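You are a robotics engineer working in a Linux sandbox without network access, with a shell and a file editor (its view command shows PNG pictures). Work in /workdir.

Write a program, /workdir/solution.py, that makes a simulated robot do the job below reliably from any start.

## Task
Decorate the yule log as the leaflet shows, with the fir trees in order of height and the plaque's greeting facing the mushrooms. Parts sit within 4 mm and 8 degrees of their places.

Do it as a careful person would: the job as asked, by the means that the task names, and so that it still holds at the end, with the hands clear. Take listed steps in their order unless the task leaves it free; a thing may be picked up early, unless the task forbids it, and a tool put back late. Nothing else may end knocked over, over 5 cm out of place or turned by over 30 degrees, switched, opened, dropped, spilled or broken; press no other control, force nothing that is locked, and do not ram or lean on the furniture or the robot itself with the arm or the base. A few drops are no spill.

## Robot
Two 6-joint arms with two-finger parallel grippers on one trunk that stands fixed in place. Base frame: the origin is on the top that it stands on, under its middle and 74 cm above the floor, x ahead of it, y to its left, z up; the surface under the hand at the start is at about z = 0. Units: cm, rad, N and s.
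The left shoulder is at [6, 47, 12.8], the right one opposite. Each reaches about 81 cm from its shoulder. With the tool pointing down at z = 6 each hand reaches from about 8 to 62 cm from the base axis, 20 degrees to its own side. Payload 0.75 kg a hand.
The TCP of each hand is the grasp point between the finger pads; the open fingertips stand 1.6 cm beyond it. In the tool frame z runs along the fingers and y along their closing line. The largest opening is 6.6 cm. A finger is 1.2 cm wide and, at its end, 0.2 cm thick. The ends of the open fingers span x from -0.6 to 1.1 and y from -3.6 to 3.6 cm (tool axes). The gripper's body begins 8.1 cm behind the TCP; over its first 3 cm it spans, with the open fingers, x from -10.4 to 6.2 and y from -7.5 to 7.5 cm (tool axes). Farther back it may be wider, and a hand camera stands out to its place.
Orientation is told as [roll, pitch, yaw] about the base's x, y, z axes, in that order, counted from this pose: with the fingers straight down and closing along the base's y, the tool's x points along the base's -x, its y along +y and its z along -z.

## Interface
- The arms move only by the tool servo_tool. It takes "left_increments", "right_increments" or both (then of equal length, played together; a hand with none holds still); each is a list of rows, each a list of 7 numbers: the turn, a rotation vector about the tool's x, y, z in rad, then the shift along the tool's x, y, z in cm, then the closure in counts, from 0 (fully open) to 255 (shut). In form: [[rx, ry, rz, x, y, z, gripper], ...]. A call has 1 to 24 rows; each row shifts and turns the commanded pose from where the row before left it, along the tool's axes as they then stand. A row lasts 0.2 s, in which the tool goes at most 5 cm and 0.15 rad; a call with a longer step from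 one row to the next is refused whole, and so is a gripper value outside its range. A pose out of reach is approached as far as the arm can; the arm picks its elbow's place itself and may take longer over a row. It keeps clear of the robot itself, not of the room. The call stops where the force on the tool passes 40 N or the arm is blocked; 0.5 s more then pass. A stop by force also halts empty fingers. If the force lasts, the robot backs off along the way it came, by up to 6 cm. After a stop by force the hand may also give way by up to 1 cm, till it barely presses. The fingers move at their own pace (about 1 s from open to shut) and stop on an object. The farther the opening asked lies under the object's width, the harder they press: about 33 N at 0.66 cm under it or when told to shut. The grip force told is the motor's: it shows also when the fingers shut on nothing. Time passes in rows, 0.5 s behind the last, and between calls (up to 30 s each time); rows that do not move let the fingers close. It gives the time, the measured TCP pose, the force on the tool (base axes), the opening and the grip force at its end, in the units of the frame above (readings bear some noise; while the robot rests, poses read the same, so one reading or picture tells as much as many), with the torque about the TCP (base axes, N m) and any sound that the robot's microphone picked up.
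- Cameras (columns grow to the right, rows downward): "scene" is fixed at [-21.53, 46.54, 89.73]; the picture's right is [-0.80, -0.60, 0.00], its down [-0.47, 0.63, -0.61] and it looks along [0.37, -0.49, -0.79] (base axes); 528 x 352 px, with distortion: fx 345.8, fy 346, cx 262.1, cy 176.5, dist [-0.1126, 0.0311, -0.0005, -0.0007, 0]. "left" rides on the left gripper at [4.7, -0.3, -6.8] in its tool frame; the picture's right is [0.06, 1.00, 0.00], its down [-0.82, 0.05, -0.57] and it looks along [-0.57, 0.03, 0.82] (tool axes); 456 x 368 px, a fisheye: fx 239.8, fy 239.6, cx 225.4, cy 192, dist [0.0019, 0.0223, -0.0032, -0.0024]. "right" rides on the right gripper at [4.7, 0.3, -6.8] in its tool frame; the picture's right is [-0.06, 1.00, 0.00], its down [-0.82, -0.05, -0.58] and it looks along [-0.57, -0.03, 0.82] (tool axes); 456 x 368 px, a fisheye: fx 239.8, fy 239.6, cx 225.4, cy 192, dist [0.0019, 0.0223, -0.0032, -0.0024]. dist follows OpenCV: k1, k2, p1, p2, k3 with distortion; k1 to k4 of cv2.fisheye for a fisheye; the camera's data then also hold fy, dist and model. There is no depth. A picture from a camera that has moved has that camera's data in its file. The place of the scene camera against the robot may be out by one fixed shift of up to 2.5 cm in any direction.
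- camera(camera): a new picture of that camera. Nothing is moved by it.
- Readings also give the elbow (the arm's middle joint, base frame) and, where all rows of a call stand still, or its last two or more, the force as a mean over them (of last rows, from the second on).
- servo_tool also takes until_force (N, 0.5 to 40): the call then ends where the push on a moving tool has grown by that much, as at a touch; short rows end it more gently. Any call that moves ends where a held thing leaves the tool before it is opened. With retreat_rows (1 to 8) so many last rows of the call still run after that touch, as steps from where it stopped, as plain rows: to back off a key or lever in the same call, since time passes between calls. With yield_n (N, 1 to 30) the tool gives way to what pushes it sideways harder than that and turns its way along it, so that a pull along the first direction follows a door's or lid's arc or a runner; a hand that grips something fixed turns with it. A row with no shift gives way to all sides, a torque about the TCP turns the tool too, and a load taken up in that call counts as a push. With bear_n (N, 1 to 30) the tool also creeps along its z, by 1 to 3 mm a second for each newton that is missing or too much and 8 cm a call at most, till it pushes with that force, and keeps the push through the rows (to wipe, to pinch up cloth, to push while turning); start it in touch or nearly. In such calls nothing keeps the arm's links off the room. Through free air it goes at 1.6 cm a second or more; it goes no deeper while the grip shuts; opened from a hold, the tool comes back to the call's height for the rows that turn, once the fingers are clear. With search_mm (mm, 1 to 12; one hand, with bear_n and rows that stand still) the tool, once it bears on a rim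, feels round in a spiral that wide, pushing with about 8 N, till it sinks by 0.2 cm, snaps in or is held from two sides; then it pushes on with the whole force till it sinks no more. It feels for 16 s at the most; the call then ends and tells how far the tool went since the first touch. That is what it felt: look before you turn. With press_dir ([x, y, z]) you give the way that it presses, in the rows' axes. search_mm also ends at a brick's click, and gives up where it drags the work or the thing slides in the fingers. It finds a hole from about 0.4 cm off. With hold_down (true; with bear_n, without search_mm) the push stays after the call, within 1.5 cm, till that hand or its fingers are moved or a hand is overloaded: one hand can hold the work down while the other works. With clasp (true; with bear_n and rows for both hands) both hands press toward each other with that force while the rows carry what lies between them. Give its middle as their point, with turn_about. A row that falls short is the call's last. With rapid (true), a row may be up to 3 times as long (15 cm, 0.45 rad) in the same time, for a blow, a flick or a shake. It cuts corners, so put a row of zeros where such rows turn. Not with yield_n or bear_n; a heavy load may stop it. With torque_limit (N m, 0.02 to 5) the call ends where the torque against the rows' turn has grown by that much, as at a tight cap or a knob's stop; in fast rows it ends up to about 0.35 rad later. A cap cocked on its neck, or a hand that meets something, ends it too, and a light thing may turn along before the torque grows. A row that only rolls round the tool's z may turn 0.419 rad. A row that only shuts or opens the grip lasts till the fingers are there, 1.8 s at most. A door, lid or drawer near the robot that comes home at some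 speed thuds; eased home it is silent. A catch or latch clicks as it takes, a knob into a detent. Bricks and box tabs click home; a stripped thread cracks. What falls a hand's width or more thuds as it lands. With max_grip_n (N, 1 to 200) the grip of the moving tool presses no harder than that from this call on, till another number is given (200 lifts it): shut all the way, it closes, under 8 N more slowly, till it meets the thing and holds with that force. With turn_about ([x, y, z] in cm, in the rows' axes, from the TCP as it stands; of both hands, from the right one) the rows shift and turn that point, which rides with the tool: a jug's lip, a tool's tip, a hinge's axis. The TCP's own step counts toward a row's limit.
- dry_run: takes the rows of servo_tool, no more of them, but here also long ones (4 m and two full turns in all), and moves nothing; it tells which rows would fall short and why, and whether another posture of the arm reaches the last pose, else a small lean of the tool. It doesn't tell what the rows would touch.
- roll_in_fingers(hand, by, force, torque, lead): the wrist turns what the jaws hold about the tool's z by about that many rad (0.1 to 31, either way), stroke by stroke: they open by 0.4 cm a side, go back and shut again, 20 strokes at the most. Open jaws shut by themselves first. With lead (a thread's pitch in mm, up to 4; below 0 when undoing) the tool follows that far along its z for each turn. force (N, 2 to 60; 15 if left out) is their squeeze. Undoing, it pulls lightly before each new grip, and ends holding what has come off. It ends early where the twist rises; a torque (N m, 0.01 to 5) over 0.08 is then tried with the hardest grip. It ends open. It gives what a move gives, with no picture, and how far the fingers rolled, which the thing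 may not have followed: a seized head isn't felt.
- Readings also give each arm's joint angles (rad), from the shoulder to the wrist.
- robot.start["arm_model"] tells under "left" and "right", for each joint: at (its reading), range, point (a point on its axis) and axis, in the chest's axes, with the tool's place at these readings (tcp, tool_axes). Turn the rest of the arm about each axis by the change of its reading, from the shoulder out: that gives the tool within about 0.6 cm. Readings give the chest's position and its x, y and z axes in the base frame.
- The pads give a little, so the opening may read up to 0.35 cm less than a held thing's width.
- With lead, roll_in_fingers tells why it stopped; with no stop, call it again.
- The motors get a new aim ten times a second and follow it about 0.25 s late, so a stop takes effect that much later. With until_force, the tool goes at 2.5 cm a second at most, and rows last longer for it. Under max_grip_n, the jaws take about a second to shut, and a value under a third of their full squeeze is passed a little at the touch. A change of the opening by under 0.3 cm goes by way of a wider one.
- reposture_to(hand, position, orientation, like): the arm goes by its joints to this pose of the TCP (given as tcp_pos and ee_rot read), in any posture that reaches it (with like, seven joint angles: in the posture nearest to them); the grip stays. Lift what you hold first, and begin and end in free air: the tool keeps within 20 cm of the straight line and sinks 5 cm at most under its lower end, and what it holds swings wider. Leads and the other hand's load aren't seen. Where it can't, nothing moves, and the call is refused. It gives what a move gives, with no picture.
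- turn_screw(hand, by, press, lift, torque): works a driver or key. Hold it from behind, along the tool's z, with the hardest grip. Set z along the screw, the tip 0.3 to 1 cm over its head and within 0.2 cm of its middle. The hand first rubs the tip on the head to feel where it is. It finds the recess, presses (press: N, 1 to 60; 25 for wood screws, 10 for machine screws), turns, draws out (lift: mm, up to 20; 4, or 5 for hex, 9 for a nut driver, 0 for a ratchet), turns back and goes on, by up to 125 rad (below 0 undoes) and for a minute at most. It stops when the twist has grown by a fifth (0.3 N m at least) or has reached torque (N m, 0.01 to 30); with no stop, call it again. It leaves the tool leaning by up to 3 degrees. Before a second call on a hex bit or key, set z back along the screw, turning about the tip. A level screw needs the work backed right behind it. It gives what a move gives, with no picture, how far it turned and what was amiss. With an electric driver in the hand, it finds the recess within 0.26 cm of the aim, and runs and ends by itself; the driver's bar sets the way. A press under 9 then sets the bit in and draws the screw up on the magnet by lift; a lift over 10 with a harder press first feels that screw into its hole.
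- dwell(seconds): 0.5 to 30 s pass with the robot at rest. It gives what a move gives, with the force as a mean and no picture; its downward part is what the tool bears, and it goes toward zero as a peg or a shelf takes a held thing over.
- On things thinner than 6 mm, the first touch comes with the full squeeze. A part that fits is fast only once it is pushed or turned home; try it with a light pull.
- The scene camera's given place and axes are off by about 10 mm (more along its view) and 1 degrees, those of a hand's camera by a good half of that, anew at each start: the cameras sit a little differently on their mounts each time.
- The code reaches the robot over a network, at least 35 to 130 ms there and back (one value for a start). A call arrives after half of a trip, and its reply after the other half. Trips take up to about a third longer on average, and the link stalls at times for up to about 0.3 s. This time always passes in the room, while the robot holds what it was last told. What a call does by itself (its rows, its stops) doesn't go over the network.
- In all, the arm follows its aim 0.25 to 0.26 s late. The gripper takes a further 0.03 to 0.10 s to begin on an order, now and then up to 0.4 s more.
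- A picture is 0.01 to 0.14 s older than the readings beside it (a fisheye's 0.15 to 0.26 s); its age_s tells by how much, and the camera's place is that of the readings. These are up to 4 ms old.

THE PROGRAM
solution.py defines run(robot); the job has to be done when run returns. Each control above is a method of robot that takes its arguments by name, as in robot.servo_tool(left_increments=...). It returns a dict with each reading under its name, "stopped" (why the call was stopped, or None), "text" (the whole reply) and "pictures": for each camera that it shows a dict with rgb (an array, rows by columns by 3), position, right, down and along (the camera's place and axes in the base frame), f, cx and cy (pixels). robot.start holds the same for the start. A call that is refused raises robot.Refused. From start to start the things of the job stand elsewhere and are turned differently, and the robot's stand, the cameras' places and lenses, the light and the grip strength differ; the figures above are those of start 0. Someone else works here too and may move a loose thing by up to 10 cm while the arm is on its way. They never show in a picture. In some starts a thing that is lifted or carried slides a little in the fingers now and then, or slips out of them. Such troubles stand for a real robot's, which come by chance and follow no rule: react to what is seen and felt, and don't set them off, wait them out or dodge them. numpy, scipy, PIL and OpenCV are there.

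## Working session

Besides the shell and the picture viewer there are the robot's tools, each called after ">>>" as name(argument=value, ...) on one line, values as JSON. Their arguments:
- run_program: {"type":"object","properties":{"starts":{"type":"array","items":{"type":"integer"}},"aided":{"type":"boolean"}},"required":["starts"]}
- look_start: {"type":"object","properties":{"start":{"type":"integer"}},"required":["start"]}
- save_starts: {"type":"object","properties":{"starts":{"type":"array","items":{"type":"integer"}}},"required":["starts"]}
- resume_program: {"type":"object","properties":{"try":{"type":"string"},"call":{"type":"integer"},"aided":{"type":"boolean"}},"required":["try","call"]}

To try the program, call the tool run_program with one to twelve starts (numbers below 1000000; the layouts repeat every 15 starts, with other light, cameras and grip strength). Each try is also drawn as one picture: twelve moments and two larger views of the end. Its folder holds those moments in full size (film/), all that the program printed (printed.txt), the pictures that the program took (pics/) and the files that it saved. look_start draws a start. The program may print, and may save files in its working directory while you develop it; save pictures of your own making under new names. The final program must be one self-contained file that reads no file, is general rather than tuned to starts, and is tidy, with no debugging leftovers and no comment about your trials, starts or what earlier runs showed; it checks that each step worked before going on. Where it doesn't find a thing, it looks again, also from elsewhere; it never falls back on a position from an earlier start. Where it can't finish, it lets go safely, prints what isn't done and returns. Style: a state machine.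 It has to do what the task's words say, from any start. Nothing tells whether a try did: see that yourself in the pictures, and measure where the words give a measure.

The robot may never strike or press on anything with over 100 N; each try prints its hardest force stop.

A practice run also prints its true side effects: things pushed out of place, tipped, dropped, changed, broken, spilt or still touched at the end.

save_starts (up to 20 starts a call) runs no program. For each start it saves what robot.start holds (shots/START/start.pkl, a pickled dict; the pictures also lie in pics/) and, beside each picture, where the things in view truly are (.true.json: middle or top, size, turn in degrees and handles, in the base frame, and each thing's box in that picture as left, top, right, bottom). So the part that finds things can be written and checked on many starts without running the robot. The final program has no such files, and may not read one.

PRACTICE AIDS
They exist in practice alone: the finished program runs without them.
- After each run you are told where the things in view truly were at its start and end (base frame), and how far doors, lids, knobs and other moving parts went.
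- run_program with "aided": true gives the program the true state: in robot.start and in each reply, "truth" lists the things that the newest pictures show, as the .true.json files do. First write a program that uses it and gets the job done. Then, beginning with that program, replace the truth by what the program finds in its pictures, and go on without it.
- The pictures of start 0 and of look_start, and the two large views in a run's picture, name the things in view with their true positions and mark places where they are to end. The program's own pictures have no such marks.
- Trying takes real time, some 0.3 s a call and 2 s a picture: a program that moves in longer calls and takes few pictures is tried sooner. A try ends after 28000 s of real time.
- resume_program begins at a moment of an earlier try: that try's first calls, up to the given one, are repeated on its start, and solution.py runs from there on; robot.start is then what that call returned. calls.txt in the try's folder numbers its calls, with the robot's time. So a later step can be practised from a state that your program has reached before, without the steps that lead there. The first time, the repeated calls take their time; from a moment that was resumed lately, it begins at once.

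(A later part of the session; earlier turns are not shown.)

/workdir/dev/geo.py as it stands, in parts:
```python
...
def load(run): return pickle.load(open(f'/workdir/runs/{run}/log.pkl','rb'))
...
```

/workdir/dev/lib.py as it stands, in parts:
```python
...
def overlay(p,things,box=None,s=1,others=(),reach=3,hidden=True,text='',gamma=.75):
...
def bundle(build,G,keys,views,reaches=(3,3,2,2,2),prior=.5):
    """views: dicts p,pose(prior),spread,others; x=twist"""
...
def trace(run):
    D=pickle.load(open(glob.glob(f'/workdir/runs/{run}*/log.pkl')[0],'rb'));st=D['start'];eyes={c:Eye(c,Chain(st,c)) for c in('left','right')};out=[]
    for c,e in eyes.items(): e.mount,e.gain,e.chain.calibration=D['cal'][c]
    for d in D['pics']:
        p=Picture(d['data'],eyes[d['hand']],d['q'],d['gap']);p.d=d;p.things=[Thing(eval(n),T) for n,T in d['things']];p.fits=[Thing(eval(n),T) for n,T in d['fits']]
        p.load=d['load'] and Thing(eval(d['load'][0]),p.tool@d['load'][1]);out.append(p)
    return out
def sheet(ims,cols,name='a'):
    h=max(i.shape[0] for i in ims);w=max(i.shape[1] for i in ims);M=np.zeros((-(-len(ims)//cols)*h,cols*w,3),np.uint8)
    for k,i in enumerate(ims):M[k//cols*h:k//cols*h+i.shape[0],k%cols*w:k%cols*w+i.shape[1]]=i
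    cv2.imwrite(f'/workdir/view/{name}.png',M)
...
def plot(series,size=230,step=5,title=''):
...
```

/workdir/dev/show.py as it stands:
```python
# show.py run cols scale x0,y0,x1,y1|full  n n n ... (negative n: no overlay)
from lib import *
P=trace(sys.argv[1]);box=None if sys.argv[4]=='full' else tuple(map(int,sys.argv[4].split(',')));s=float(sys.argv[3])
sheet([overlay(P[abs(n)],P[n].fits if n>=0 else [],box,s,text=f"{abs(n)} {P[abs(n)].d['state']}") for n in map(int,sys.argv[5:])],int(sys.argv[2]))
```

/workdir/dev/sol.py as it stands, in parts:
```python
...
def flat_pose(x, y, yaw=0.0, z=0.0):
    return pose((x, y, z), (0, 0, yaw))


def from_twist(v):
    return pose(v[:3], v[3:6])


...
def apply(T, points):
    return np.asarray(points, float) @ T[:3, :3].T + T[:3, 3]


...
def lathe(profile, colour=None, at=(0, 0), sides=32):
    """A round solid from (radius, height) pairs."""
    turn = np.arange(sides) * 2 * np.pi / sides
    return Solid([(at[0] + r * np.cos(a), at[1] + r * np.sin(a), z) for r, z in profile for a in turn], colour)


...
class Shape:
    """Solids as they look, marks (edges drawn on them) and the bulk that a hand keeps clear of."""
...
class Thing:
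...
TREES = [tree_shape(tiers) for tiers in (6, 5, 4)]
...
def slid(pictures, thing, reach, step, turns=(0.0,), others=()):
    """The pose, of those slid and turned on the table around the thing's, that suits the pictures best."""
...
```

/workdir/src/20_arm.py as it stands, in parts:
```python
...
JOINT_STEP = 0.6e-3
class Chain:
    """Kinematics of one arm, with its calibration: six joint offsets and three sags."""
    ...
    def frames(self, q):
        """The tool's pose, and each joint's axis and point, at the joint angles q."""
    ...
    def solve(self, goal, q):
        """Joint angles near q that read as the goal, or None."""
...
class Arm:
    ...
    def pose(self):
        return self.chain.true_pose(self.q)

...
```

```bash
cd /workdir && cat dev/lib.py; sed -n '/== align/,$p' runs/012_start7/trace.txt | cut -c1-190 | head -75
```

```text
import pickle,warnings,sys;sys.path.insert(0,'/workdir/dev')
from sol import *
import sol
from geo import grid
np.set_printoptions(precision=2,suppress=True,linewidth=170)
def overlay(p,things,box=None,s=1,others=(),reach=3,hidden=True,text='',gamma=.75):
    if box is None: box=(0,0,456,368)
    if len(box)==3:
        c=p.project(np.array(box[0]));box=(int(np.clip(c[0]-box[1],0,456-2*box[1])),int(np.clip(c[1]-box[2],0,368-2*box[2])),box[1],box[2]);box=(box[0],box[1],box[0]+2*box[2],box[1]+2*box[3])
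    im=np.clip(255*(np.clip(p.raw*p.eye.gain/255,0,1))**gamma,0,255).astype(np.uint8)
    im=cv2.resize(np.ascontiguousarray(im[box[1]:box[3],box[0]:box[2],::-1]),None,fx=s,fy=s,interpolation=cv2.INTER_CUBIC)
    for t in things:
        e=Edges(p,t,[o for o in list(things)+list(others) if o is not t],hidden=hidden);d,f=e.measure(reach)
        for u,dd,ff in zip(e.pixels,d,f):
            cv2.circle(im,tuple(np.round(((u-box[:2]+.5)*s-.5)*16).astype(int).tolist()),int(16*(.6 if s<2 else 1.1)),(255,255,0) if ff and abs(dd)<1.3 else (0,140,255) if ff else (255,0,255),-1,cv2.LINE_AA,4)
    cv2.putText(im,text,(2,11),0,.4,(0,255,255))
    return im
def survey(s,run='007'):
    st,L=pickle.load(open(f'/workdir/runs/{run}_start{s}/log.pkl','rb'))
    eyes={c:Eye(c,Chain(st,c)) for c in('left','right')};P={c:[] for c in eyes};truth={}
    for t,c,r,l in L:
        p=Picture(r['pictures'][c],eyes[c],l['q'],l['gap']);p.tag=t;p.truth=r['truth'];P[c].append(p)
        for x in r['truth']: truth[(x['name'],tuple(x['centre']))]=x
    return eyes,P,list(truth.values())
from scipy.spatial import cKDTree
def allpts(shape,eye,sp):
    P=[s.outline(eye,sp)[0] for s in shape.solids if s.colour]
    if shape.marks:P.append(shape.marks[0].astype(float))
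    return np.vstack(P)
def bundle(build,G,keys,views,reaches=(3,3,2,2,2),prior=.5):
    """views: dicts p,pose(prior),spread,others; x=twist"""
    for v in views: v.setdefault('x',np.zeros(6))
    for h in reaches:
        sh=build(G);alt=[build({**G,k:G[k]+2e-3}) for k in keys];nk=len(keys);A=np.eye(nk)/prior**2;b=np.zeros(nk);rs=[]
        for v in views:
            p=v['p'];mv=lambda x:v['pose']@from_twist(x);T=mv(v['x']);e=Edges(p,Thing(sh,T),v.get('others',()),spacing=3.);d,f=e.measure(h)
            if f.sum()<8: v['K']=None;continue
            X,n,r=e.points[f].astype(float),e.normals[f],-d[f];eye=apply(inverse(T),p.pose[:3,3]);u=e.pixels[f];J=[]
            for a in alt:
                Y=allpts(a,eye,3/p.focal[0]);dd,i=cKDTree(Y).query(X);J.append(np.where(dd<.03,((p.project(apply(T,Y[i]))-u)*n).sum(1)/2e-3,0))
            J=np.array(J).T;K=np.array([((p.project(apply(mv(v['x']+1e-5*a),X))-u)*n).sum(1)/1e-5 for a in np.eye(6)]).T
            w=1/(1+(r/max(h/4,.5))**2);S=1/np.square(v['spread']);H=np.linalg.inv(K.T@(K*w[:,None])+np.diag(S));B=J.T@(K*w[:,None]);g=-K.T@(w*r)-S*v['x']
            A+=J.T@(J*w[:,None])-B@H@B.T;b+=-J.T@(w*r)-B@H@g;v['K']=(H,B,g);rs.append(r)
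        x=np.linalg.solve(A,b)
        for k,dx in zip(keys,x):G[k]+=dx
        for v in views:
            if v['K']: H,B,g=v['K'];v['x']=v['x']+H@(g-B.T@x)
    sd=np.sqrt(np.diag(np.linalg.inv(A)))
    print('med',round(np.median(abs(np.concatenate(rs))),3),' '.join(f'{k}={G[k]:.3f}({s:.3f})' for k,s in zip(keys,sd)))
def calibrated(s):
    eyes,P,tr=survey(s);C=pickle.load(open('/workdir/dev/cal.pkl','rb'))[s]
    for c,e in eyes.items():
        e.mount,e.gain,e.chain.calibration=C[c]
        for p in P[c]:p.refresh()
    return eyes,P,tr,C['log']
def true_things(tr):
    out=[]
    for x in tr:
        n=x['name'];c=x['centre'];y=np.radians(x['yaw']);z=x['foot_top_z'][0]
        sh={'chocolate end plate':PLATE,'greeting plaque':PLAQUE,'tall fir tree':TREES[0],'medium fir tree':TREES[1],'small fir tree':TREES[2],'mushroom stem':STEM,'mushroom cap':CAP,'yule log':LOG,'tree block':BLOCK,'chocolate rack':RACK,'yule log leaflet':LEAFLET}[n]
        T=flat_pose(c[0],c[1],y+(0 if sh is PLAQUE else np.pi/2),z)
        if sh is LEAFLET:T=T@pose((-6.8,0,0))
        out.append(Thing(sh,T))
    return out
def oldrun(run,s):
    eyes,P,tr,lg=calibrated(s);out=[]
    for d in pickle.load(open(f'/workdir/runs/{run}/log.pkl','rb')):
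        c=d[1]
        if c=='scene' or len(d)<4 or not d[3]:continue
        e=eyes[c];r=d[3];read=pose(r[c+"_tcp_pos"],Rotation.from_euler("xyz",r[c+"_ee_rot"]).as_rotvec())
        q=e.chain.solve(read@TOOL_DOWN,np.array(r[c+"_joint angles"])[JOINTS]);p=Picture(d[2]['pictures'][c],e,q,r[c+'_finger_gap']);p.tag=d[0];out.append(p)
    return out,true_things(tr)
def wire(im,p,t,box=(0,0),s=1,col=(0,255,0)):
    eye=apply(inverse(t.pose),p.pose[:3,3])
    for so in t.shape.solids:
        for u in p.project(apply(t.pose,so.outline(eye,3/240/s)[0])):
            if abs(u).max()<600: cv2.circle(im,tuple(np.round((u-box[:2]+.5)*s-.5).astype(int).tolist()),0 if s<2 else 1,col,-1)
    return im
import json,glob
def layout(s):
    st=pickle.load(open(f'/workdir/shots/{s}/start.pkl','rb'));seen={}
    for f in glob.glob(f'/workdir/shots/{s}/pics/*.true.json'):
        d=json.load(open(f))
        for x in (d if isinstance(d,list) else d.get('things',d)): seen[(x['name'],tuple(x['centre']))]=x
    return st,true_things(seen.values())
def trace(run):
    D=pickle.load(open(glob.glob(f'/workdir/runs/{run}*/log.pkl')[0],'rb'));st=D['start'];eyes={c:Eye(c,Chain(st,c)) for c in('left','right')};out=[]
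    for c,e in eyes.items(): e.mount,e.gain,e.chain.calibration=D['cal'][c]
    for d in D['pics']:
        p=Picture(d['data'],eyes[d['hand']],d['q'],d['gap']);p.d=d;p.things=[Thing(eval(n),T) for n,T in d['things']];p.fits=[Thing(eval(n),T) for n,T in d['fits']]
        p.load=d['load'] and Thing(eval(d['load'][0]),p.tool@d['load'][1]);out.append(p)
    return out
def sheet(ims,cols,name='a'):
    h=max(i.shape[0] for i in ims);w=max(i.shape[1] for i in ims);M=np.zeros((-(-len(ims)//cols)*h,cols*w,3),np.uint8)
    for k,i in enumerate(ims):M[k//cols*h:k//cols*h+i.shape[0],k%cols*w:k%cols*w+i.shape[1]]=i
    cv2.imwrite(f'/workdir/view/{name}.png',M)
def boxwire(im,p,T,solid,box,s,col=(0,255,0)):
    c=apply(T,solid.corners)
    for a,b in solid.ends:
        u=(p.project(np.linspace(c[a],c[b],12))-box[:2]+.5)*s-.5
        cv2.polylines(im,[np.round(u*16).astype(np.int32)],False,col,1,cv2.LINE_AA,4)
    return im
def plot(series,size=230,step=5,title=''):
    im=np.full((size,size,3),255,np.uint8);X=np.concatenate([s[0] for s in series]);Y=np.concatenate([s[1] for s in series]);lo=np.array([X.min(),Y.min()]);sp=np.array([np.ptp(X),np.ptp(Y)])+1e-9
    f=lambda x,y:(int(8+(x-lo[0])/sp[0]*(size-16)),int(size-8-(y-lo[1])/sp[1]*(size-16)))
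    for g in np.arange(-200,200,step):
        c=(120,)*3 if g==0 else (225,)*3;cv2.line(im,(f(g,0)[0],0),(f(g,0)[0],size),c);cv2.line(im,(0,f(0,g)[1]),(size,f(0,g)[1]),c)
    for x,y,col,line in series:
        P=[f(a,b) for a,b in zip(x,y)]
        for u in P:cv2.circle(im,u,2,col,-1)
        if line:cv2.polylines(im,[np.array(P)],False,col,1,cv2.LINE_AA)
    cv2.putText(im,title,(3,12),0,.4,(0,0,0));cv2.rectangle(im,(0,0),(size-1,size-1),(0,0,0));return im
== align right end plate cpu 15 t 137.3
  move right 17 by [-2.22 -8.18 -6.81] miss mm [ 1.39 -0.37 -1.51] deg 0.2
  pic 23 right tcp [ 15.58 -16.06  11.84] gap 0.47 believed [ 18.86 -16.07   7.52] truth plate [19.1, -16.0, 7.5] yaw -90.0 tilt 0
    fit plate 46/64 mm [-0.04  0.01  0.01] deg [ 0.28 -0.    0.1 ]
    fit log 139/185 mm [ 0.31 -1.31  1.14] deg [-0.53 -0.28 -0.16]
  move right 2 by [-0.18  0.89 -0.52] miss mm [0.07 0.32 0.63] deg 0.4
== insert right end plate cpu 16 t 146.4
  move right 2 by [-0.01 -0.03 -0.41] miss mm [-0.08  0.51  0.18] deg 0.3
  pic 24 right tcp [ 15.38 -15.1   11.04] gap 0.47 believed [ 18.66 -15.15   6.73] truth plate [19.0, -15.1, 6.7] yaw -90.0 tilt 1
    fit plate 25/35 mm [ 0.04  0.03 -0.  ] deg [-0.02  0.    0.02]
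    fit log 132/177 mm [-0.6   0.39  1.44] deg [-0.52 -0.04  0.06]
  move right 1 by [ 0.   -0.04 -0.2 ] miss mm [ 0.2  -0.46  0.69] deg 0.3
  move right 1 by [-0.02  0.05 -0.2 ] miss mm [ 0.32 -1.57 -0.69] deg 0.4
  move right 1 by [-0.03  0.16  0.01] miss mm [0.54 0.04 0.74] deg 0.3
  move right 1 by [-0.05 -0.   -0.07] miss mm [ 0.76 -0.48 -1.91] deg 0.3
  move right 1 by [-0.08  0.05  0.19] miss mm [-0.04 -0.37 -1.51] deg 0.2
  move right 1 by [0.   0.04 0.15] miss mm [ 0.16  0.23 -0.71] deg 0.2
  move right 1 by [-0.02 -0.02 -0.28] miss mm [ 0.33 -0.29  0.18] deg 0.3
  move right 1 by [-0.03  0.03 -0.27] miss mm [0.25 0.51 1.49] deg 0.4
  move right 2 by [-0.03 -0.05 -0.45] miss mm [0.5  0.09 0.56] deg 0.2
  move right 2 by [-0.05 -0.01 -0.36] miss mm [0.23 0.28 0.23] deg 0.0
  move right 2 by [-0.02 -0.03 -0.32] miss mm [ 0.69 -0.03  0.64] deg 0.3
  move right 2 by [-0.07  0.   -0.36] miss mm [0.33 0.06 1.87] deg 0.4
== release right end plate cpu 17 t 171.4
  move right 5 by [ 0.  -0.   4.5] miss mm [-0.11  0.11 -2.07] deg 0.5
  pic 25 right tcp [ 15.42 -15.14  13.42] gap 1.6 believed [ 18.67 -15.21   4.6 ] truth plate [19.0, -15.1, 4.8] yaw -90.0 tilt 0
== choose right end plate cpu 17 t 175.8
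== fetch left end plate cpu 17 t 175.8
  move right 10 by [  2.58 -18.86  12.58] miss mm [-2.13  0.36 -0.12] deg 1.1
  move left 12 by [  2.26   2.98 -12.76] miss mm [-0.01 -0.58  0.65] deg 0.6
  pic 26 left tcp [20.01 37.09 13.52] gap 2.79 believed [16.96 37.22  4.6 ] truth plate [17.7, 37.2, 4.6] yaw -93.0 tilt 0
    fit plate 47/56 mm [ 2.08  0.85 -0.27] deg [ 0.03  0.02 -0.44]
  move left 2 by [ 0.08  0.17 -3.12] miss mm [-0.    0.23  0.08] deg 0.1
  pic 27 left tcp [20.06 37.33 10.46] gap 2.79 believed [17.   37.39  4.57] truth plate [17.7, 37.2, 4.6] yaw -93.0 tilt 0
    fit plate 62/65 mm [ 2.63 -0.02 -0.49] deg [-0.09  0.04 -0.  ]
  move left 1 by [-0.23 -0.06 -1.61] miss mm [-0.06 -0.35  1.36] deg 0.2
  move left 1 by [ 0.01  0.03 -0.14] miss mm [ 0.23 -0.54  0.17] deg 0.2
  pic 28 left tcp [19.82 37.28  8.92] gap 0.49 believed [16.71 37.43  4.58] truth plate [17.7, 37.2, 4.6] yaw -93.0 tilt 0
    fit plate 25/26 mm [ 0.02 -0.06  0.06] deg [-0.17  0.06  0.1 ]
  move left 4 by [-0.   0.   2.6] miss mm [-0.59  0.98 -1.45] deg 0.4
== align left end plate cpu 17 t 199.1
  move left 29 by [ -4.34 -25.89   0.57] miss mm [ 0.06 -1.   -1.06] deg 0.8
  pic 29 left tcp [15.45 11.37 11.93] gap 0.49 believed [18.63 11.4   7.62] truth plate [19.2, 11.3, 7.5] yaw 91.0 tilt 1
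    fit plate 46/55 mm [ 0.02 -0.06 -0.  ] deg [0.06 0.   0.09]
    fit log 180/208 mm [0.73 1.95 1.12] deg [ 0.1  -0.34  0.02]
  move left 2 by [-0.   -0.61 -0.59] miss mm [-0.18 -0.05  0.52] deg 0.4
== insert left end plate cpu 18 t 211.9
  move left 2 by [ 0.02  0.01 -0.4 ] miss mm [-0.47  0.36  0.28] deg 0.3
  pic 30 left tcp [15.43 10.77 11.06] gap 0.49 believed [18.6  10.78  6.74] truth plate [19.1, 10.7, 6.7] yaw 91.0 tilt 1
    fit plate 17/31 mm [ 0.02 -0.02  0.  ] deg [-0.1   0.    0.04]
    fit log 193/211 mm [ 0.17 -0.24  0.63] deg [ 0.06 -0.27  0.01]
  move left 1 by [ 0.05 -0.01 -0.18] miss mm [-0.4   0.9  -0.61] deg 0.2
  move left 1 by [ 0.04 -0.09 -0.19] miss mm [0.28 0.31 0.2 ] deg 0.2
  move left 1 by [-0.03 -0.03 -0.04] miss mm [ 0.6  -0.2   0.83] deg 0.3
  move left 1 by [-0.06  0.02 -0.08] miss mm [-0.3   0.01 -0.58] deg 0.2
  move left 1 by [ 0.03 -0.   -0.29] miss mm [ 0.52 -0.18  1.42] deg 0.4
  move left 2 by [-0.05  0.02 -0.39] miss mm [ 0.25 -0.39  2.93] deg 0.5
  move left 2 by [-0.03  0.04 -0.59] miss mm [-0.23 -0.28  4.52] deg 0.5
  pic 31 left tcp [15.48 10.72 10.2 ] gap 0.49 believed [18.64 10.67  5.87] truth plate [19.3, 10.6, 5.9] yaw 90.0 tilt 2
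== insert left end plate cpu 18 t 227.4
  move left 2 by [-0.    0.03  0.75] miss mm [-0.5  -0.6  -2.56] deg 0.4
  pic 32 left tcp [15.44 10.67 10.74] gap 0.49 believed [18.58 10.68  6.41] truth plate [19.2, 10.6, 6.4] yaw 91.0 tilt 2
    fit plate 14/31 mm [-0.02  0.02 -0.  ] deg [-0.07 -0.    0.04]
    fit log 195/218 mm [-0.24  0.16  0.71] deg [ 0.07 -0.21 -0.02]
  move left 1 by [ 0.03  0.1  -0.13] miss mm [-0.18 -0.45 -0.48] deg 0.2
  move left 2 by [ 0.02  0.05 -0.3 ] miss mm [ 0.04 -0.34  0.22] deg 0.3
  move left 1 by [-0.    0.03 -0.27] miss mm [ 0.07 -0.45  1.24] deg 0.5
  move left 2 by [-0.01  0.04 -0.42] miss mm [-0.51 -0.04  3.04] deg 0.4
  move left 3 by [ 0.05  0.   -0.6 ] miss mm [-0.88 -0.55  4.55] deg 0.6
  pic 33 left tcp [15.4  10.7   9.94] gap 0.49 believed [18.55 10.66  5.61] truth plate [19.3, 10.6, 5.7] yaw 90.0 tilt 4
== insert left end plate cpu 18 t 239.9
  move left 3 by [0.07 0.06 1.02] miss mm [-0.11 -0.46  1.02] deg 0.4
  pic 34 left tcp [15.45 10.73 11.12] gap 0.49 believed [18.58 10.71  6.78] truth plate [19.3, 10.6, 6.9] yaw 91.0 tilt 4
    fit plate 15/31 mm [-0.01  0.02 -0.  ] deg [-0.05  0.   -0.02]
    fit log 197/215 mm [ 0.21 -0.24  0.77] deg [ 0.06 -0.27  0.05]
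```

```bash
cd /workdir/dev && python show.py 012_start7 3 3 160,110,300,250 24 30 31 -24 -30 -31; sed -n '/== fetch tall/,$p' ../runs/012_start7/trace.txt | cut -c1-170 | head -60
```

```text
== fetch tall fir tree cpu 21 t 306.1
  move left 9 by [ 2.57 23.18 12.14] miss mm [-1.68  0.86  2.43] deg 1.4
  move right 5 by [  2.4    3.1  -13.32] miss mm [ 0.76  1.69 -0.36] deg 0.9
  pic 40 right tcp [ 20.2  -30.63  12.7 ] gap 6.53 believed [ 19.61 -31.31   4.69] truth tree [20.2, -31.2, 4.8] yaw 104.0 tilt 0
  move right 3 by [-0.53 -0.58 -0.73] miss mm [ 0.27  0.04 -1.24] deg 0.4
  pic 41 right tcp [ 19.66 -31.14  11.88] gap 6.53 believed [ 19.61 -31.31   4.69] truth tree [20.2, -31.2, 4.8] yaw 104.0 tilt 0
  move right 4 by [-0.35 -0.42  1.03] miss mm [-0.01 -0.68  0.34] deg 0.3
  pic 42 right tcp [ 19.3  -31.57  12.98] gap 6.53 believed [ 19.61 -31.31   4.69] truth tree [20.2, -31.2, 4.8] yaw 104.0 tilt 0
  move right 16 by [ 0.94  0.03 -1.22] miss mm [0.92 0.72 0.75] deg 1.1
  pic 43 right tcp [ 20.21 -31.45  11.94] gap 6.53 believed [ 19.61 -31.31   4.69] truth tree [20.2, -31.2, 4.8] yaw 104.0 tilt 0
  move right 26 by [-0.76  1.04  0.61] miss mm [1.09 1.17 2.13] deg 0.5
  pic 44 right tcp [ 19.54 -30.34  12.86] gap 6.53 believed [ 19.61 -31.31   4.69] truth tree [20.2, -31.2, 4.8] yaw 104.0 tilt 0
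  move right 4 by [-0.13 -0.71 -3.14] miss mm [-0.67 -0.35 -2.29] deg 0.7
  pic 45 right tcp [ 19.38 -31.11   9.47] gap 6.53 believed [ 19.61 -31.31   4.69] truth tree [20.2, -31.2, 4.8] yaw 104.0 tilt 0
    fit tree 61/66 mm [-1.28 -0.16  0.11] deg [-0.14 -0.02 -0.04]
  move right 2 by [ 0.22 -0.28 -2.82] miss mm [-0.83  0.39  0.26] deg 0.2
  pic 46 right tcp [ 19.52 -31.41   6.71] gap 6.53 believed [ 19.78 -31.71   4.7 ] truth tree [20.2, -31.2, 4.8] yaw 104.0 tilt 0
    fit tree 67/98 mm [ 0.91 -0.09  0.61] deg [-0.22  0.05 -0.02]
  move right 1 by [ 0.13 -0.06 -1.5 ] miss mm [0.78 0.5  0.31] deg 0.2
  pic 47 right tcp [ 19.73 -31.47   5.33] gap 3.93 believed [ 19.9  -31.79   4.85] truth tree [20.2, -31.2, 4.8] yaw 104.0 tilt 0
    fit tree 57/108 mm [ 0.   -0.26 -0.87] deg [-0.34  0.35  0.25]
  move right 6 by [-0.   0.   3.6] miss mm [ 0.25  1.74 -0.2 ] deg 0.5
== align tall fir tree cpu 23 t 361.9
  move right 24 by [-1.06 38.18  4.77] miss mm [ 2.95 -0.35 -5.05] deg 0.7
  pic 48 right tcp [18.86  6.91 13.22] gap 3.86 believed [18.81  7.23 12.81] truth tree [19.5, 6.8, 12.4] yaw -90.0 tilt 0
    fit tree 71/120 mm [0.13 0.08 0.01] deg [ 0.1   0.   -0.06]
    fit log 137/156 mm [-1.43 -1.56  3.85] deg [ 0.14 -0.26 -0.08]
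  move right 1 by [-0.33 -0.18  0.15] miss mm [ 0.43 -0.58 -8.19] deg 0.8
== insert tall fir tree cpu 24 t 375.5
  move right 2 by [-0.04  0.06  0.47] miss mm [ 0.84  0.53 -4.22] deg 0.4
  pic 49 right tcp [18.52  6.85 12.69] gap 3.86 believed [18.47  7.16 12.27] truth tree [19.2, 6.8, 11.8] yaw -90.0 tilt 0
    fit tree 75/121 mm [ 0.03  0.   -0.02] deg [ 0.07  0.   -0.05]
    fit log 111/141 mm [-0.41  0.02  3.62] deg [ 0.1  -0.3  -0.14]
  move right 1 by [-0.   -0.1  -0.04] miss mm [ 0.44 -0.67 -1.05] deg 0.2
  move right 1 by [-0.04  0.07  0.11] miss mm [-0.57 -1.08  0.3 ] deg 0.6
  move right 1 by [ 0.06  0.11 -0.03] miss mm [ 0.34 -0.57  0.17] deg 0.3
  move right 1 by [-0.03  0.06 -0.02] miss mm [ 0.43 -0.47  0.17] deg 0.2
  move right 1 by [-0.04  0.05 -0.02] miss mm [-0.75 -0.07  0.25] deg 0.1
  move right 1 by [ 0.07  0.01 -0.02] miss mm [-0.16 -0.07  0.19] deg 0.2
  move right 2 by [ 0.02  0.01 -0.37] miss mm [-0.36  0.27  1.28] deg 0.3
  move right 2 by [ 0.04 -0.03 -0.38] miss mm [0.56 0.68 2.34] deg 0.5
  move right 2 by [-0.06 -0.07 -0.53] miss mm [-0.04  0.69  3.46] deg 0.5
  move right 3 by [ 0.   -0.07 -0.65] miss mm [0.27 0.1  2.77] deg 0.4
  move right 2 by [-0.03 -0.01 -0.58] miss mm [0.47 0.13 2.18] deg 0.5
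  move right 2 by [-0.05 -0.01 -0.52] miss mm [0.37 0.44 3.9 ] deg 0.5
  pic 50 right tcp [18.45  6.86 11.31] gap 3.9 believed [18.4   7.17 10.9 ] truth tree [19.1, 6.6, 10.4] yaw -90.0 tilt 7
== insert tall fir tree cpu 25 t 401.4
  move right 5 by [ 0.07 -0.11  1.69] miss mm [ 0.43 -1.38 -1.36] deg 0.3
  pic 51 right tcp [18.46  6.69 12.94] gap 3.9 believed [18.4   6.99 12.53] truth tree [19.1, 6.4, 12.1] yaw -90.0 tilt 6
    fit tree 41/122 mm [ 0.22 -0.    0.06] deg [ 0.11 -0.   -0.07]
    fit log 113/143 mm [-0.67  0.27  3.6 ] deg [ 0.07 -0.32  0.04]
  move right 1 by [ 0.02  0.1  -0.2 ] miss mm [ 0.05 -0.47  0.84] deg 0.1
  move right 1 by [-0.01  0.05 -0.19] miss mm [-0.45 -0.06 -0.01] deg 0.1
  move right 1 by [0.04 0.01 0.  ] miss mm [0.15 0.75 1.58] deg 0.3
  move right 1 by [-0.02 -0.07 -0.16] miss mm [-0.55 -1.27 -0.9 ] deg 0.4
  move right 1 by [0.06 0.13 0.09] miss mm [0.06 0.13 0.47] deg 0.1
  move right 2 by [-0.01 -0.01 -0.4 ] miss mm [0.56 0.27 0.59] deg 0.3
  move right 2 by [-0.06 -0.03 -0.31] miss mm [0.58 0.37 0.67] deg 0.4
  move right 2 by [-0.06 -0.04 -0.37] miss mm [ 0.77 -0.02  2.48] deg 0.3
  move right 2 by [-0.08  0.   -0.55] miss mm [0.66 0.02 1.64] deg 0.3
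```

View /workdir/view/a.png

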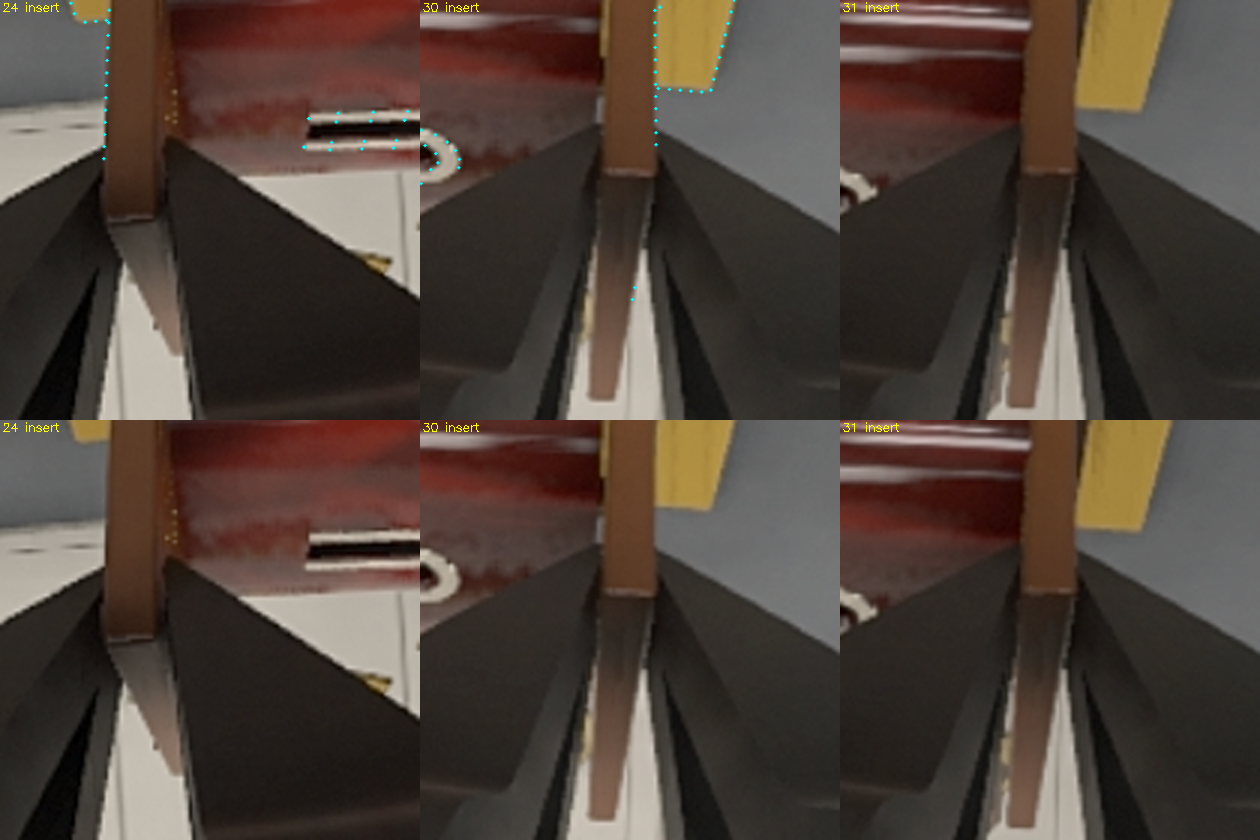

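```bash
cd /workdir/dev && python show.py 012_start7 4 3 160,10,260,130 23 24 29 30 -23 -24 -29 -30
```

```text
(no output)
```

View /workdir/view/a.png

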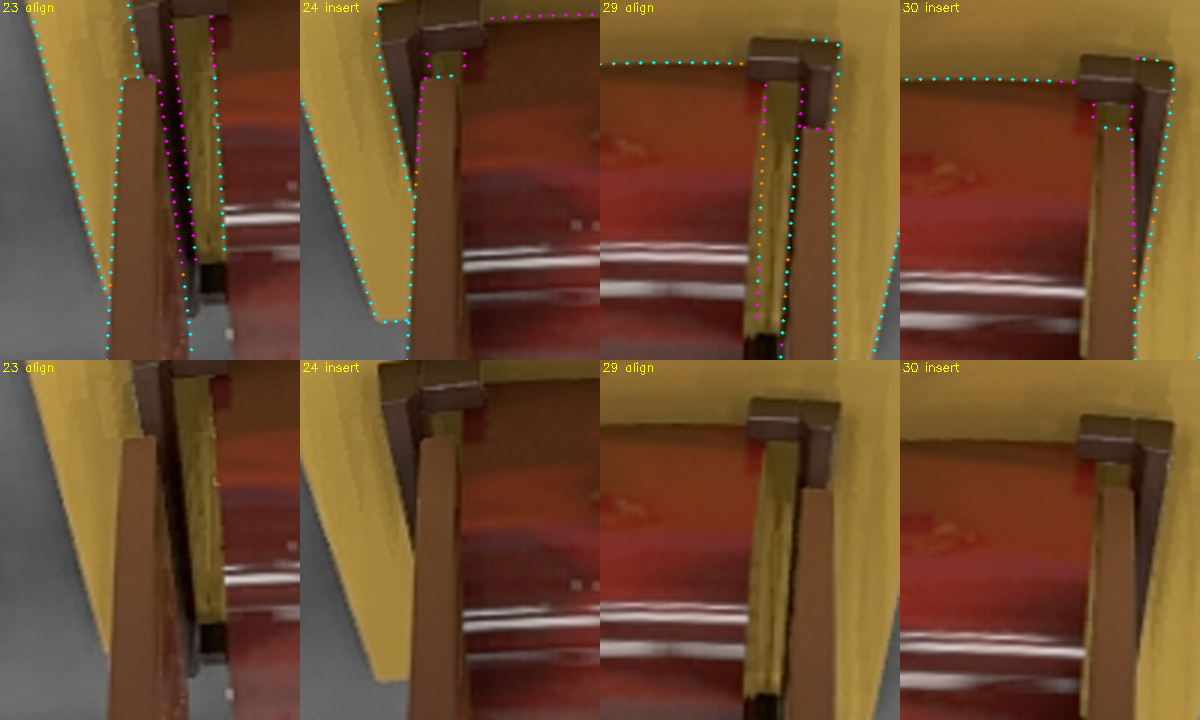

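```bash
cd /workdir/dev && python show.py 012_start7 4 2 140,20,300,230 46 47 49 50 -43 -44 -49 -50; ls ../runs/012_start7 ../runs/012_start7/film; python - <<'E'
from lib import *
P=trace('012_start7')
for t in P[44].d['truth']: print(t)
E
```

```text
../runs/012_start7:
calls.txt
film
film.png
log.pkl
pics
printed.txt
solution.py
trace.txt

../runs/012_start7/film:
00_0s.png
01_30s.png
02_59s.png
03_97s.png
04_125s.png
05_161s.png
06_205s.png
07_254s.png
08_313s.png
09_389s.png
10_481s.png
11_569s.png
{'name': 'chocolate end plate', 'centre': [19.5, 10.6, 5.4], 'size': [0.6, 8.0, 8.0], 'yaw': 90.0, 'tilt': 10, 'foot_top_z': [0.8, 10.0]}
{'name': 'chocolate end plate', 'centre': [19.0, -15.1, 4.8], 'size': [0.6, 8.0, 8.0], 'yaw': -90.0, 'tilt': 0, 'foot_top_z': [0.8, 8.8]}
{'name': 'greeting plaque', 'centre': [17.1, 26.2, 2.7], 'size': [6.1, 0.5, 4.2], 'yaw': -3.0, 'tilt': 0, 'foot_top_z': [0.6, 4.8]}
{'name': 'tall fir tree', 'centre': [20.2, -31.2, 4.8], 'size': [4.1, 4.1, 8.3], 'yaw': 104.0, 'tilt': 0, 'foot_top_z': [0.6, 8.9]}
{'name': 'medium fir tree', 'centre': [21.8, -37.6, 4.3], 'size': [3.5, 3.5, 7.4], 'yaw': 104.0, 'tilt': 0, 'foot_top_z': [0.6, 8.0]}
{'name': 'small fir tree', 'centre': [18.6, -24.8, 3.9], 'size': [2.8, 2.8, 6.5], 'yaw': 104.0, 'tilt': 0, 'foot_top_z': [0.6, 7.1]}
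{'name': 'mushroom stem', 'centre': [-0.5, 20.9, 1.7], 'size': [2.1, 2.1, 3.3], 'yaw': 126.0, 'tilt': 0, 'foot_top_z': [0.0, 3.3]}
{'name': 'mushroom cap', 'centre': [4.1, -17.2, 0.9], 'size': [3.4, 3.4, 1.8], 'yaw': 68.0, 'tilt': 0, 'foot_top_z': [0.0, 1.8]}
{'name': 'mushroom stem', 'centre': [9.0, 27.8, 1.7], 'size': [2.1, 2.1, 3.3], 'yaw': 121.0, 'tilt': 0, 'foot_top_z': [0.0, 3.3]}
{'name': 'mushroom cap', 'centre': [10.9, -32.7, 0.9], 'size': [3.4, 3.4, 1.8], 'yaw': 52.0, 'tilt': 0, 'foot_top_z': [0.0, 1.8]}
{'name': 'mushroom stem', 'centre': [9.1, 21.5, 1.7], 'size': [2.1, 2.1, 3.3], 'yaw': 118.0, 'tilt': 0, 'foot_top_z': [0.0, 3.3]}
{'name': 'mushroom cap', 'centre': [2.4, -34.3, 0.9], 'size': [3.4, 3.4, 1.8], 'yaw': 88.0, 'tilt': 0, 'foot_top_z': [0.0, 1.8]}
{'name': 'tree block', 'centre': [20.2, -31.2, 1.5], 'size': [19.0, 6.0, 3.0], 'yaw': -76.0, 'tilt': 0, 'foot_top_z': [0.0, 3.0]}
{'name': 'chocolate rack', 'centre': [17.4, 31.7, 0.9], 'size': [16.0, 9.0, 1.8], 'yaw': -93.0, 'tilt': 0, 'foot_top_z': [0.0, 1.8]}
{'name': 'yule log leaflet', 'centre': [36.2, -8.0, 14.5], 'size': [42.0, 13.6, 29.0], 'yaw': -88.0, 'tilt': 0, 'foot_top_z': [0.0, 29.0]}
{'name': 'yule log', 'centre': [16.5, -2.3, 3.8], 'size': [32.0, 16.0, 7.6], 'yaw': -90.0, 'tilt': 0, 'foot_top_z': [0.0, 7.6]}
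```

View /workdir/view/a.png

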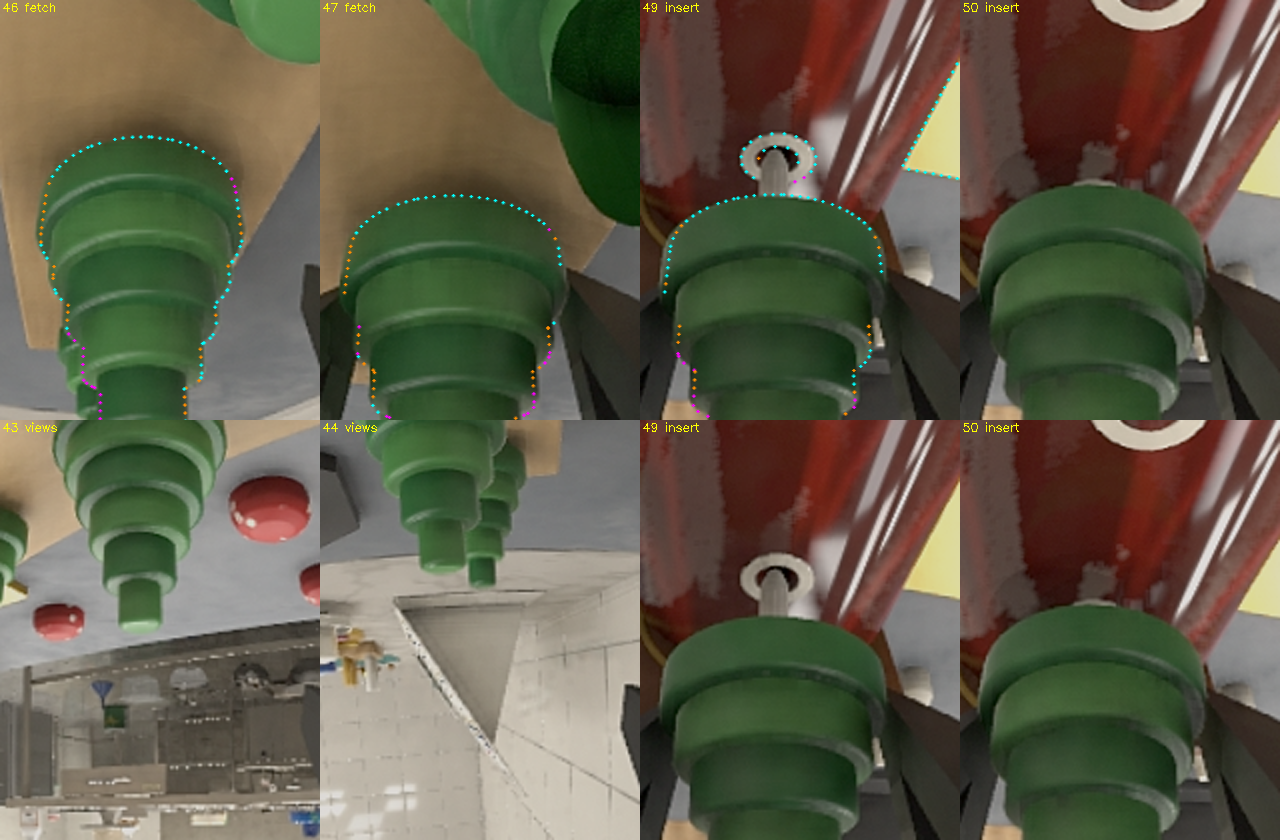

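```bash
cd /workdir/dev && cat > b1.py <<'E'
from lib import *
P=trace('012_start7')
def build(G,tiers=6):
    radii=G['r']+G['dr']*np.arange(tiers)[::-1]
    lv=np.r_[G['p'],G['l1']+G['h']*np.arange(tiers)];b=G['b']
    so=[lathe([(r-b,lo),(r-.3*b,lo+.3*b),(r,lo+b),(r,hi-b),(r-.3*b,hi-.3*b),(r-b,hi)] if k==0 else [(r,lo-.1),(r,hi-b),(r-.3*b,hi-.3*b),(r-b,hi)],'green') for k,(r,lo,hi) in enumerate(zip(radii,lv,lv[1:]))]
    return Shape('tree',so)
G=dict(r=.42,dr=.327,p=2.6,l1=3.55,h=.95,b=.12)
V=[]
for n in range(40,48):
    p=P[n];t=[t for t in p.things if t.shape is TREES[0]][0]
    V.append(dict(p=p,pose=flat_pose(19.75,-31.45,0,.6),spread=np.array([.25,.25,.12,.005,.005,.001]),others=[o for o in p.things if o.shape.kind=='tree' and o is not t]))
for v in V:
    v['pose']=slid([v['p']],Thing(build(G),v['pose']),.6,.1)[0]
bundle(build,G,['r','dr','p','l1','h','b'],V,reaches=(5,4,3,3,2,2,2),prior=.1)
for v in V: print((v['pose']@from_twist(v['x']))[:3,3],np.degrees(v['x'][3:]),v['p'].pose[:3,3])
sh=build(G)
sheet([overlay(v['p'],[Thing(sh,v['pose']@from_twist(v['x']))],(apply(v['pose'],[0,0,5]),75,100),2) for v in V],4)
E
python b1.py
```

```text
med 0.223 r=0.448(0.004) dr=0.327(0.001) p=2.639(0.014) l1=3.587(0.019) h=0.926(0.003) b=0.116(0.013)
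[ 19.64 -31.28   0.51] [ 0. -0.  0.] [ 17.73 -31.43  20.58]
[ 19.63 -31.23   0.42] [-0.1  -0.12  0.  ] [ 15.76 -35.76  17.57]
[ 19.78 -31.3    0.36] [-0.28 -0.16  0.  ] [ 12.63 -35.77  15.56]
[ 19.24 -31.18   0.71] [-0.04  0.07  0.  ] [ 27.58 -35.26  12.33]
[ 19.65 -31.67   0.77] [-0.04  0.11 -0.  ] [ 19.17 -22.21  11.26]
[ 19.71 -31.56   0.64] [-0.09  0.16  0.  ] [ 16.55 -23.83  12.28]
[ 19.7  -31.58   0.68] [-0.18  0.34 -0.  ] [ 16.68 -24.18   9.62]
[ 19.74 -31.54   0.79] [-0.14  0.22 -0.  ] [ 16.89 -24.24   8.25]
```

View /workdir/view/a.png

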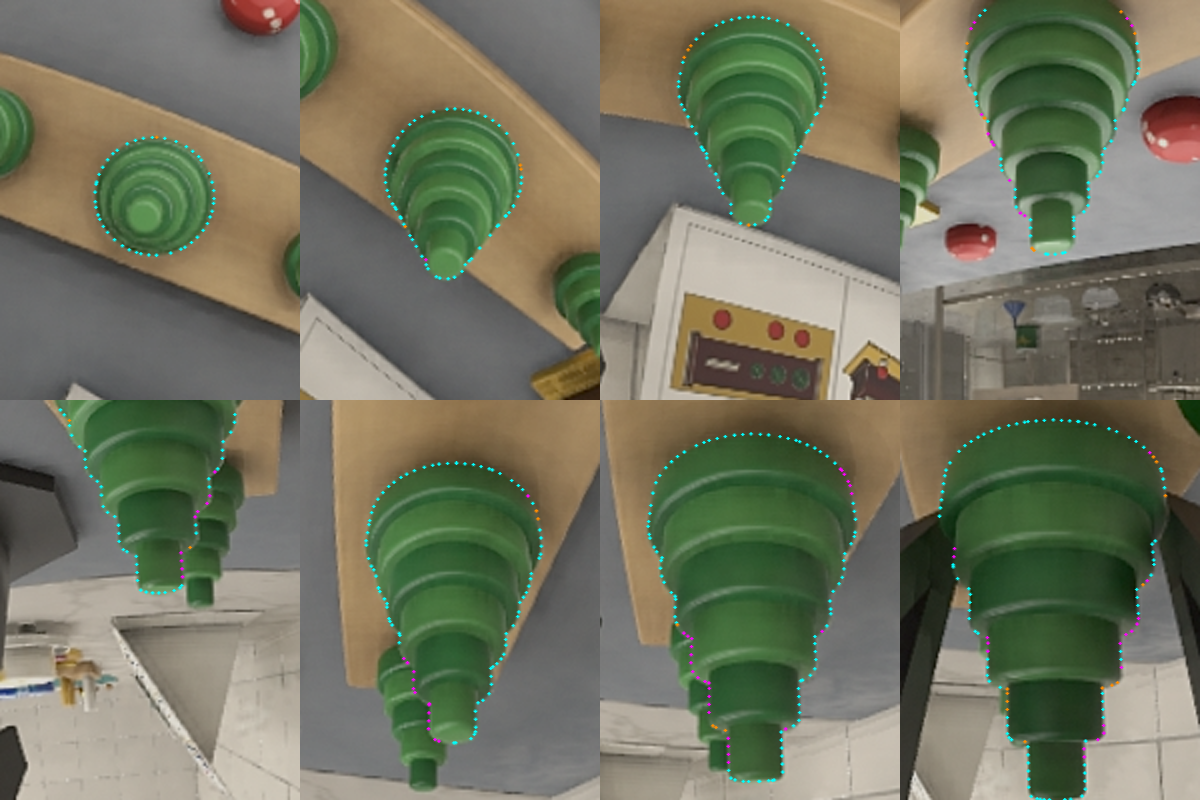

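```bash
cd /workdir
cd dev && cat > f1.py <<'E'
from lib import *
import glob
def torque(ch,q):
    T,axes,points=ch.frames(q);masses=((0.8,points[2]),(0.6,points[4]),(1.0,T[:3,3]-12*T[:3,2]));out=np.zeros(6)
    for j in range(1,6):
        lever=sum(m*(at-points[j]) for m,at in masses[(0 if j==1 else 1 if j==2 else 2):])
        out[j]=(axes[j,0]*lever[1]-axes[j,1]*lever[0])/100
    return out
def data(run):
    D=pickle.load(open(run+'/log.pkl','rb'));ch={c:Chain(D['start'],c) for c in('left','right')};R=[]
    for name,q0,path,q1,st,free,loaded,state in D['moves']:
        way,last=np.zeros(6),q0
        for q in path:
            m=np.abs(q-last)>JOINT_STEP;way,last=np.where(m,np.sign(q-last),way),np.where(m,q,last)
        aim=path[-1]+st[:,0]+way*st[:,1]
        R.append(dict(name=name,way=way,lead=aim-q1,tau=torque(ch[name],q1),free=free,travel=q1-q0,want=path[-1]-q0,miss=q1-path[-1],q=q1,st=st,state=state))
    return R
if __name__=='__main__':
  ims=[]
  for run in sys.argv[1:]:
    R=data('../runs/'+run)
    for name in('left','right'):
        for j in (1,2,4):
            S=[r for r in R if r['name']==name and r['free'] and r['way'][j] and r['travel'][j]*r['way'][j]>2e-3]
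            ims.append(plot([(np.array([100*r['tau'][j] for r in S if r['way'][j]==w]),np.array([1e3*r['lead'][j] for r in S if r['way'][j]==w]),c,False) for w,c in((1,(0,0,255)),(-1,(255,0,0)))],size=210,step=10,title=f'{run[-6:]} {name} j{j}'))
  sheet(ims,6)
E
python f1.py 012_start7 012_start5
```

```text
(no output)
```

View /workdir/view/a.png

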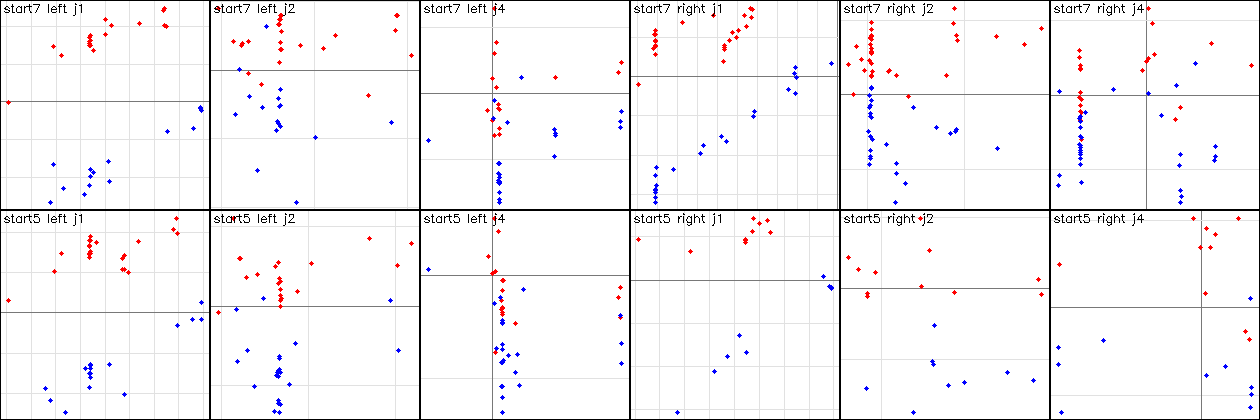

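```bash
cd /workdir/dev && cat > f2.py <<'E'
from f1 import *
for j in range(6):
  for run in sys.argv[1:]:
    R=data('../runs/'+run)
    for name in('left','right'):
        S=[r for r in R if r['name']==name and r['free'] and r['way'][j] and r['travel'][j]*r['way'][j]>2e-3]
        t=np.array([r['tau'][j] for r in S]);w=np.array([r['way'][j] for r in S]);y=np.array([1e3*r['lead'][j] for r in S]);t0={1:-.8,2:-.4}.get(j,0)
        A=np.c_[t*0+1,t-t0,w,w*(t-t0)];x=np.linalg.solve(A.T@A+np.diag([0,1e-3,0,1e-3]),A.T@y)
        if j in(1,2,4) or name=='left':print(j,run,name,len(S),'tau',np.percentile(t,[0,50,100]),x,'res',(A@x-y).std().round(2))
E
python f2.py 012_start7 012_start5
```

```text
0 012_start7 left 26 tau [0. 0. 0.] [-2.74  0.    0.85  0.  ] res 3.75
0 012_start5 left 30 tau [0. 0. 0.] [-0.98  0.    0.43  0.  ] res 3.73
1 012_start7 left 35 tau [-0.99 -0.66 -0.21] [-6.34 31.89 18.04 -3.7 ] res 2.71
1 012_start7 right 49 tau [-1.   -0.67 -0.03] [ -7.52  24.77  16.49 -13.71] res 2.98
1 012_start5 left 41 tau [-1.   -0.66 -0.2 ] [-4.27 25.12 16.18 -8.38] res 3.23
1 012_start5 right 19 tau [-0.99 -0.55 -0.21] [ -8.83  26.34  17.75 -18.01] res 2.0
2 012_start7 left 43 tau [-0.5  -0.44 -0.29] [ -1.77 -18.74   6.16  18.45] res 4.09
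2 012_start7 right 63 tau [-0.52 -0.5  -0.32] [ 0.18 -0.1   6.87 19.02] res 3.13
2 012_start5 left 43 tau [-0.5  -0.43 -0.28] [-1.36 17.26  5.71 -2.59] res 3.42
2 012_start5 right 20 tau [-0.52 -0.47 -0.41] [ -5.26  -2.17   6.26 -12.34] res 3.17
3 012_start7 left 38 tau [-0.03 -0.01  0.06] [   1.74 -113.28    2.86   24.54] res 5.26
3 012_start5 left 35 tau [-0.03 -0.03  0.06] [   3.43 -110.2     3.69   44.37] res 3.62
4 012_start7 left 42 tau [-0.03  0.    0.06] [ -5.35  82.1    5.23 -18.4 ] res 4.75
4 012_start7 right 59 tau [-0.04 -0.03  0.05] [-1.78 32.36  4.67 34.3 ] res 4.25
4 012_start5 left 44 tau [-0.03  0.    0.06] [ -3.96 -22.02   2.8   -4.89] res 3.2
4 012_start5 right 20 tau [-0.04  0.    0.02] [ -0.93 -29.95   6.15 -24.42] res 4.27
5 012_start7 left 34 tau [-0. -0.  0.] [-2.58  0.08  1.37 -0.03] res 5.85
5 012_start5 left 39 tau [-0.  0.  0.] [-4.03 -0.11  1.62  0.21] res 6.99
```

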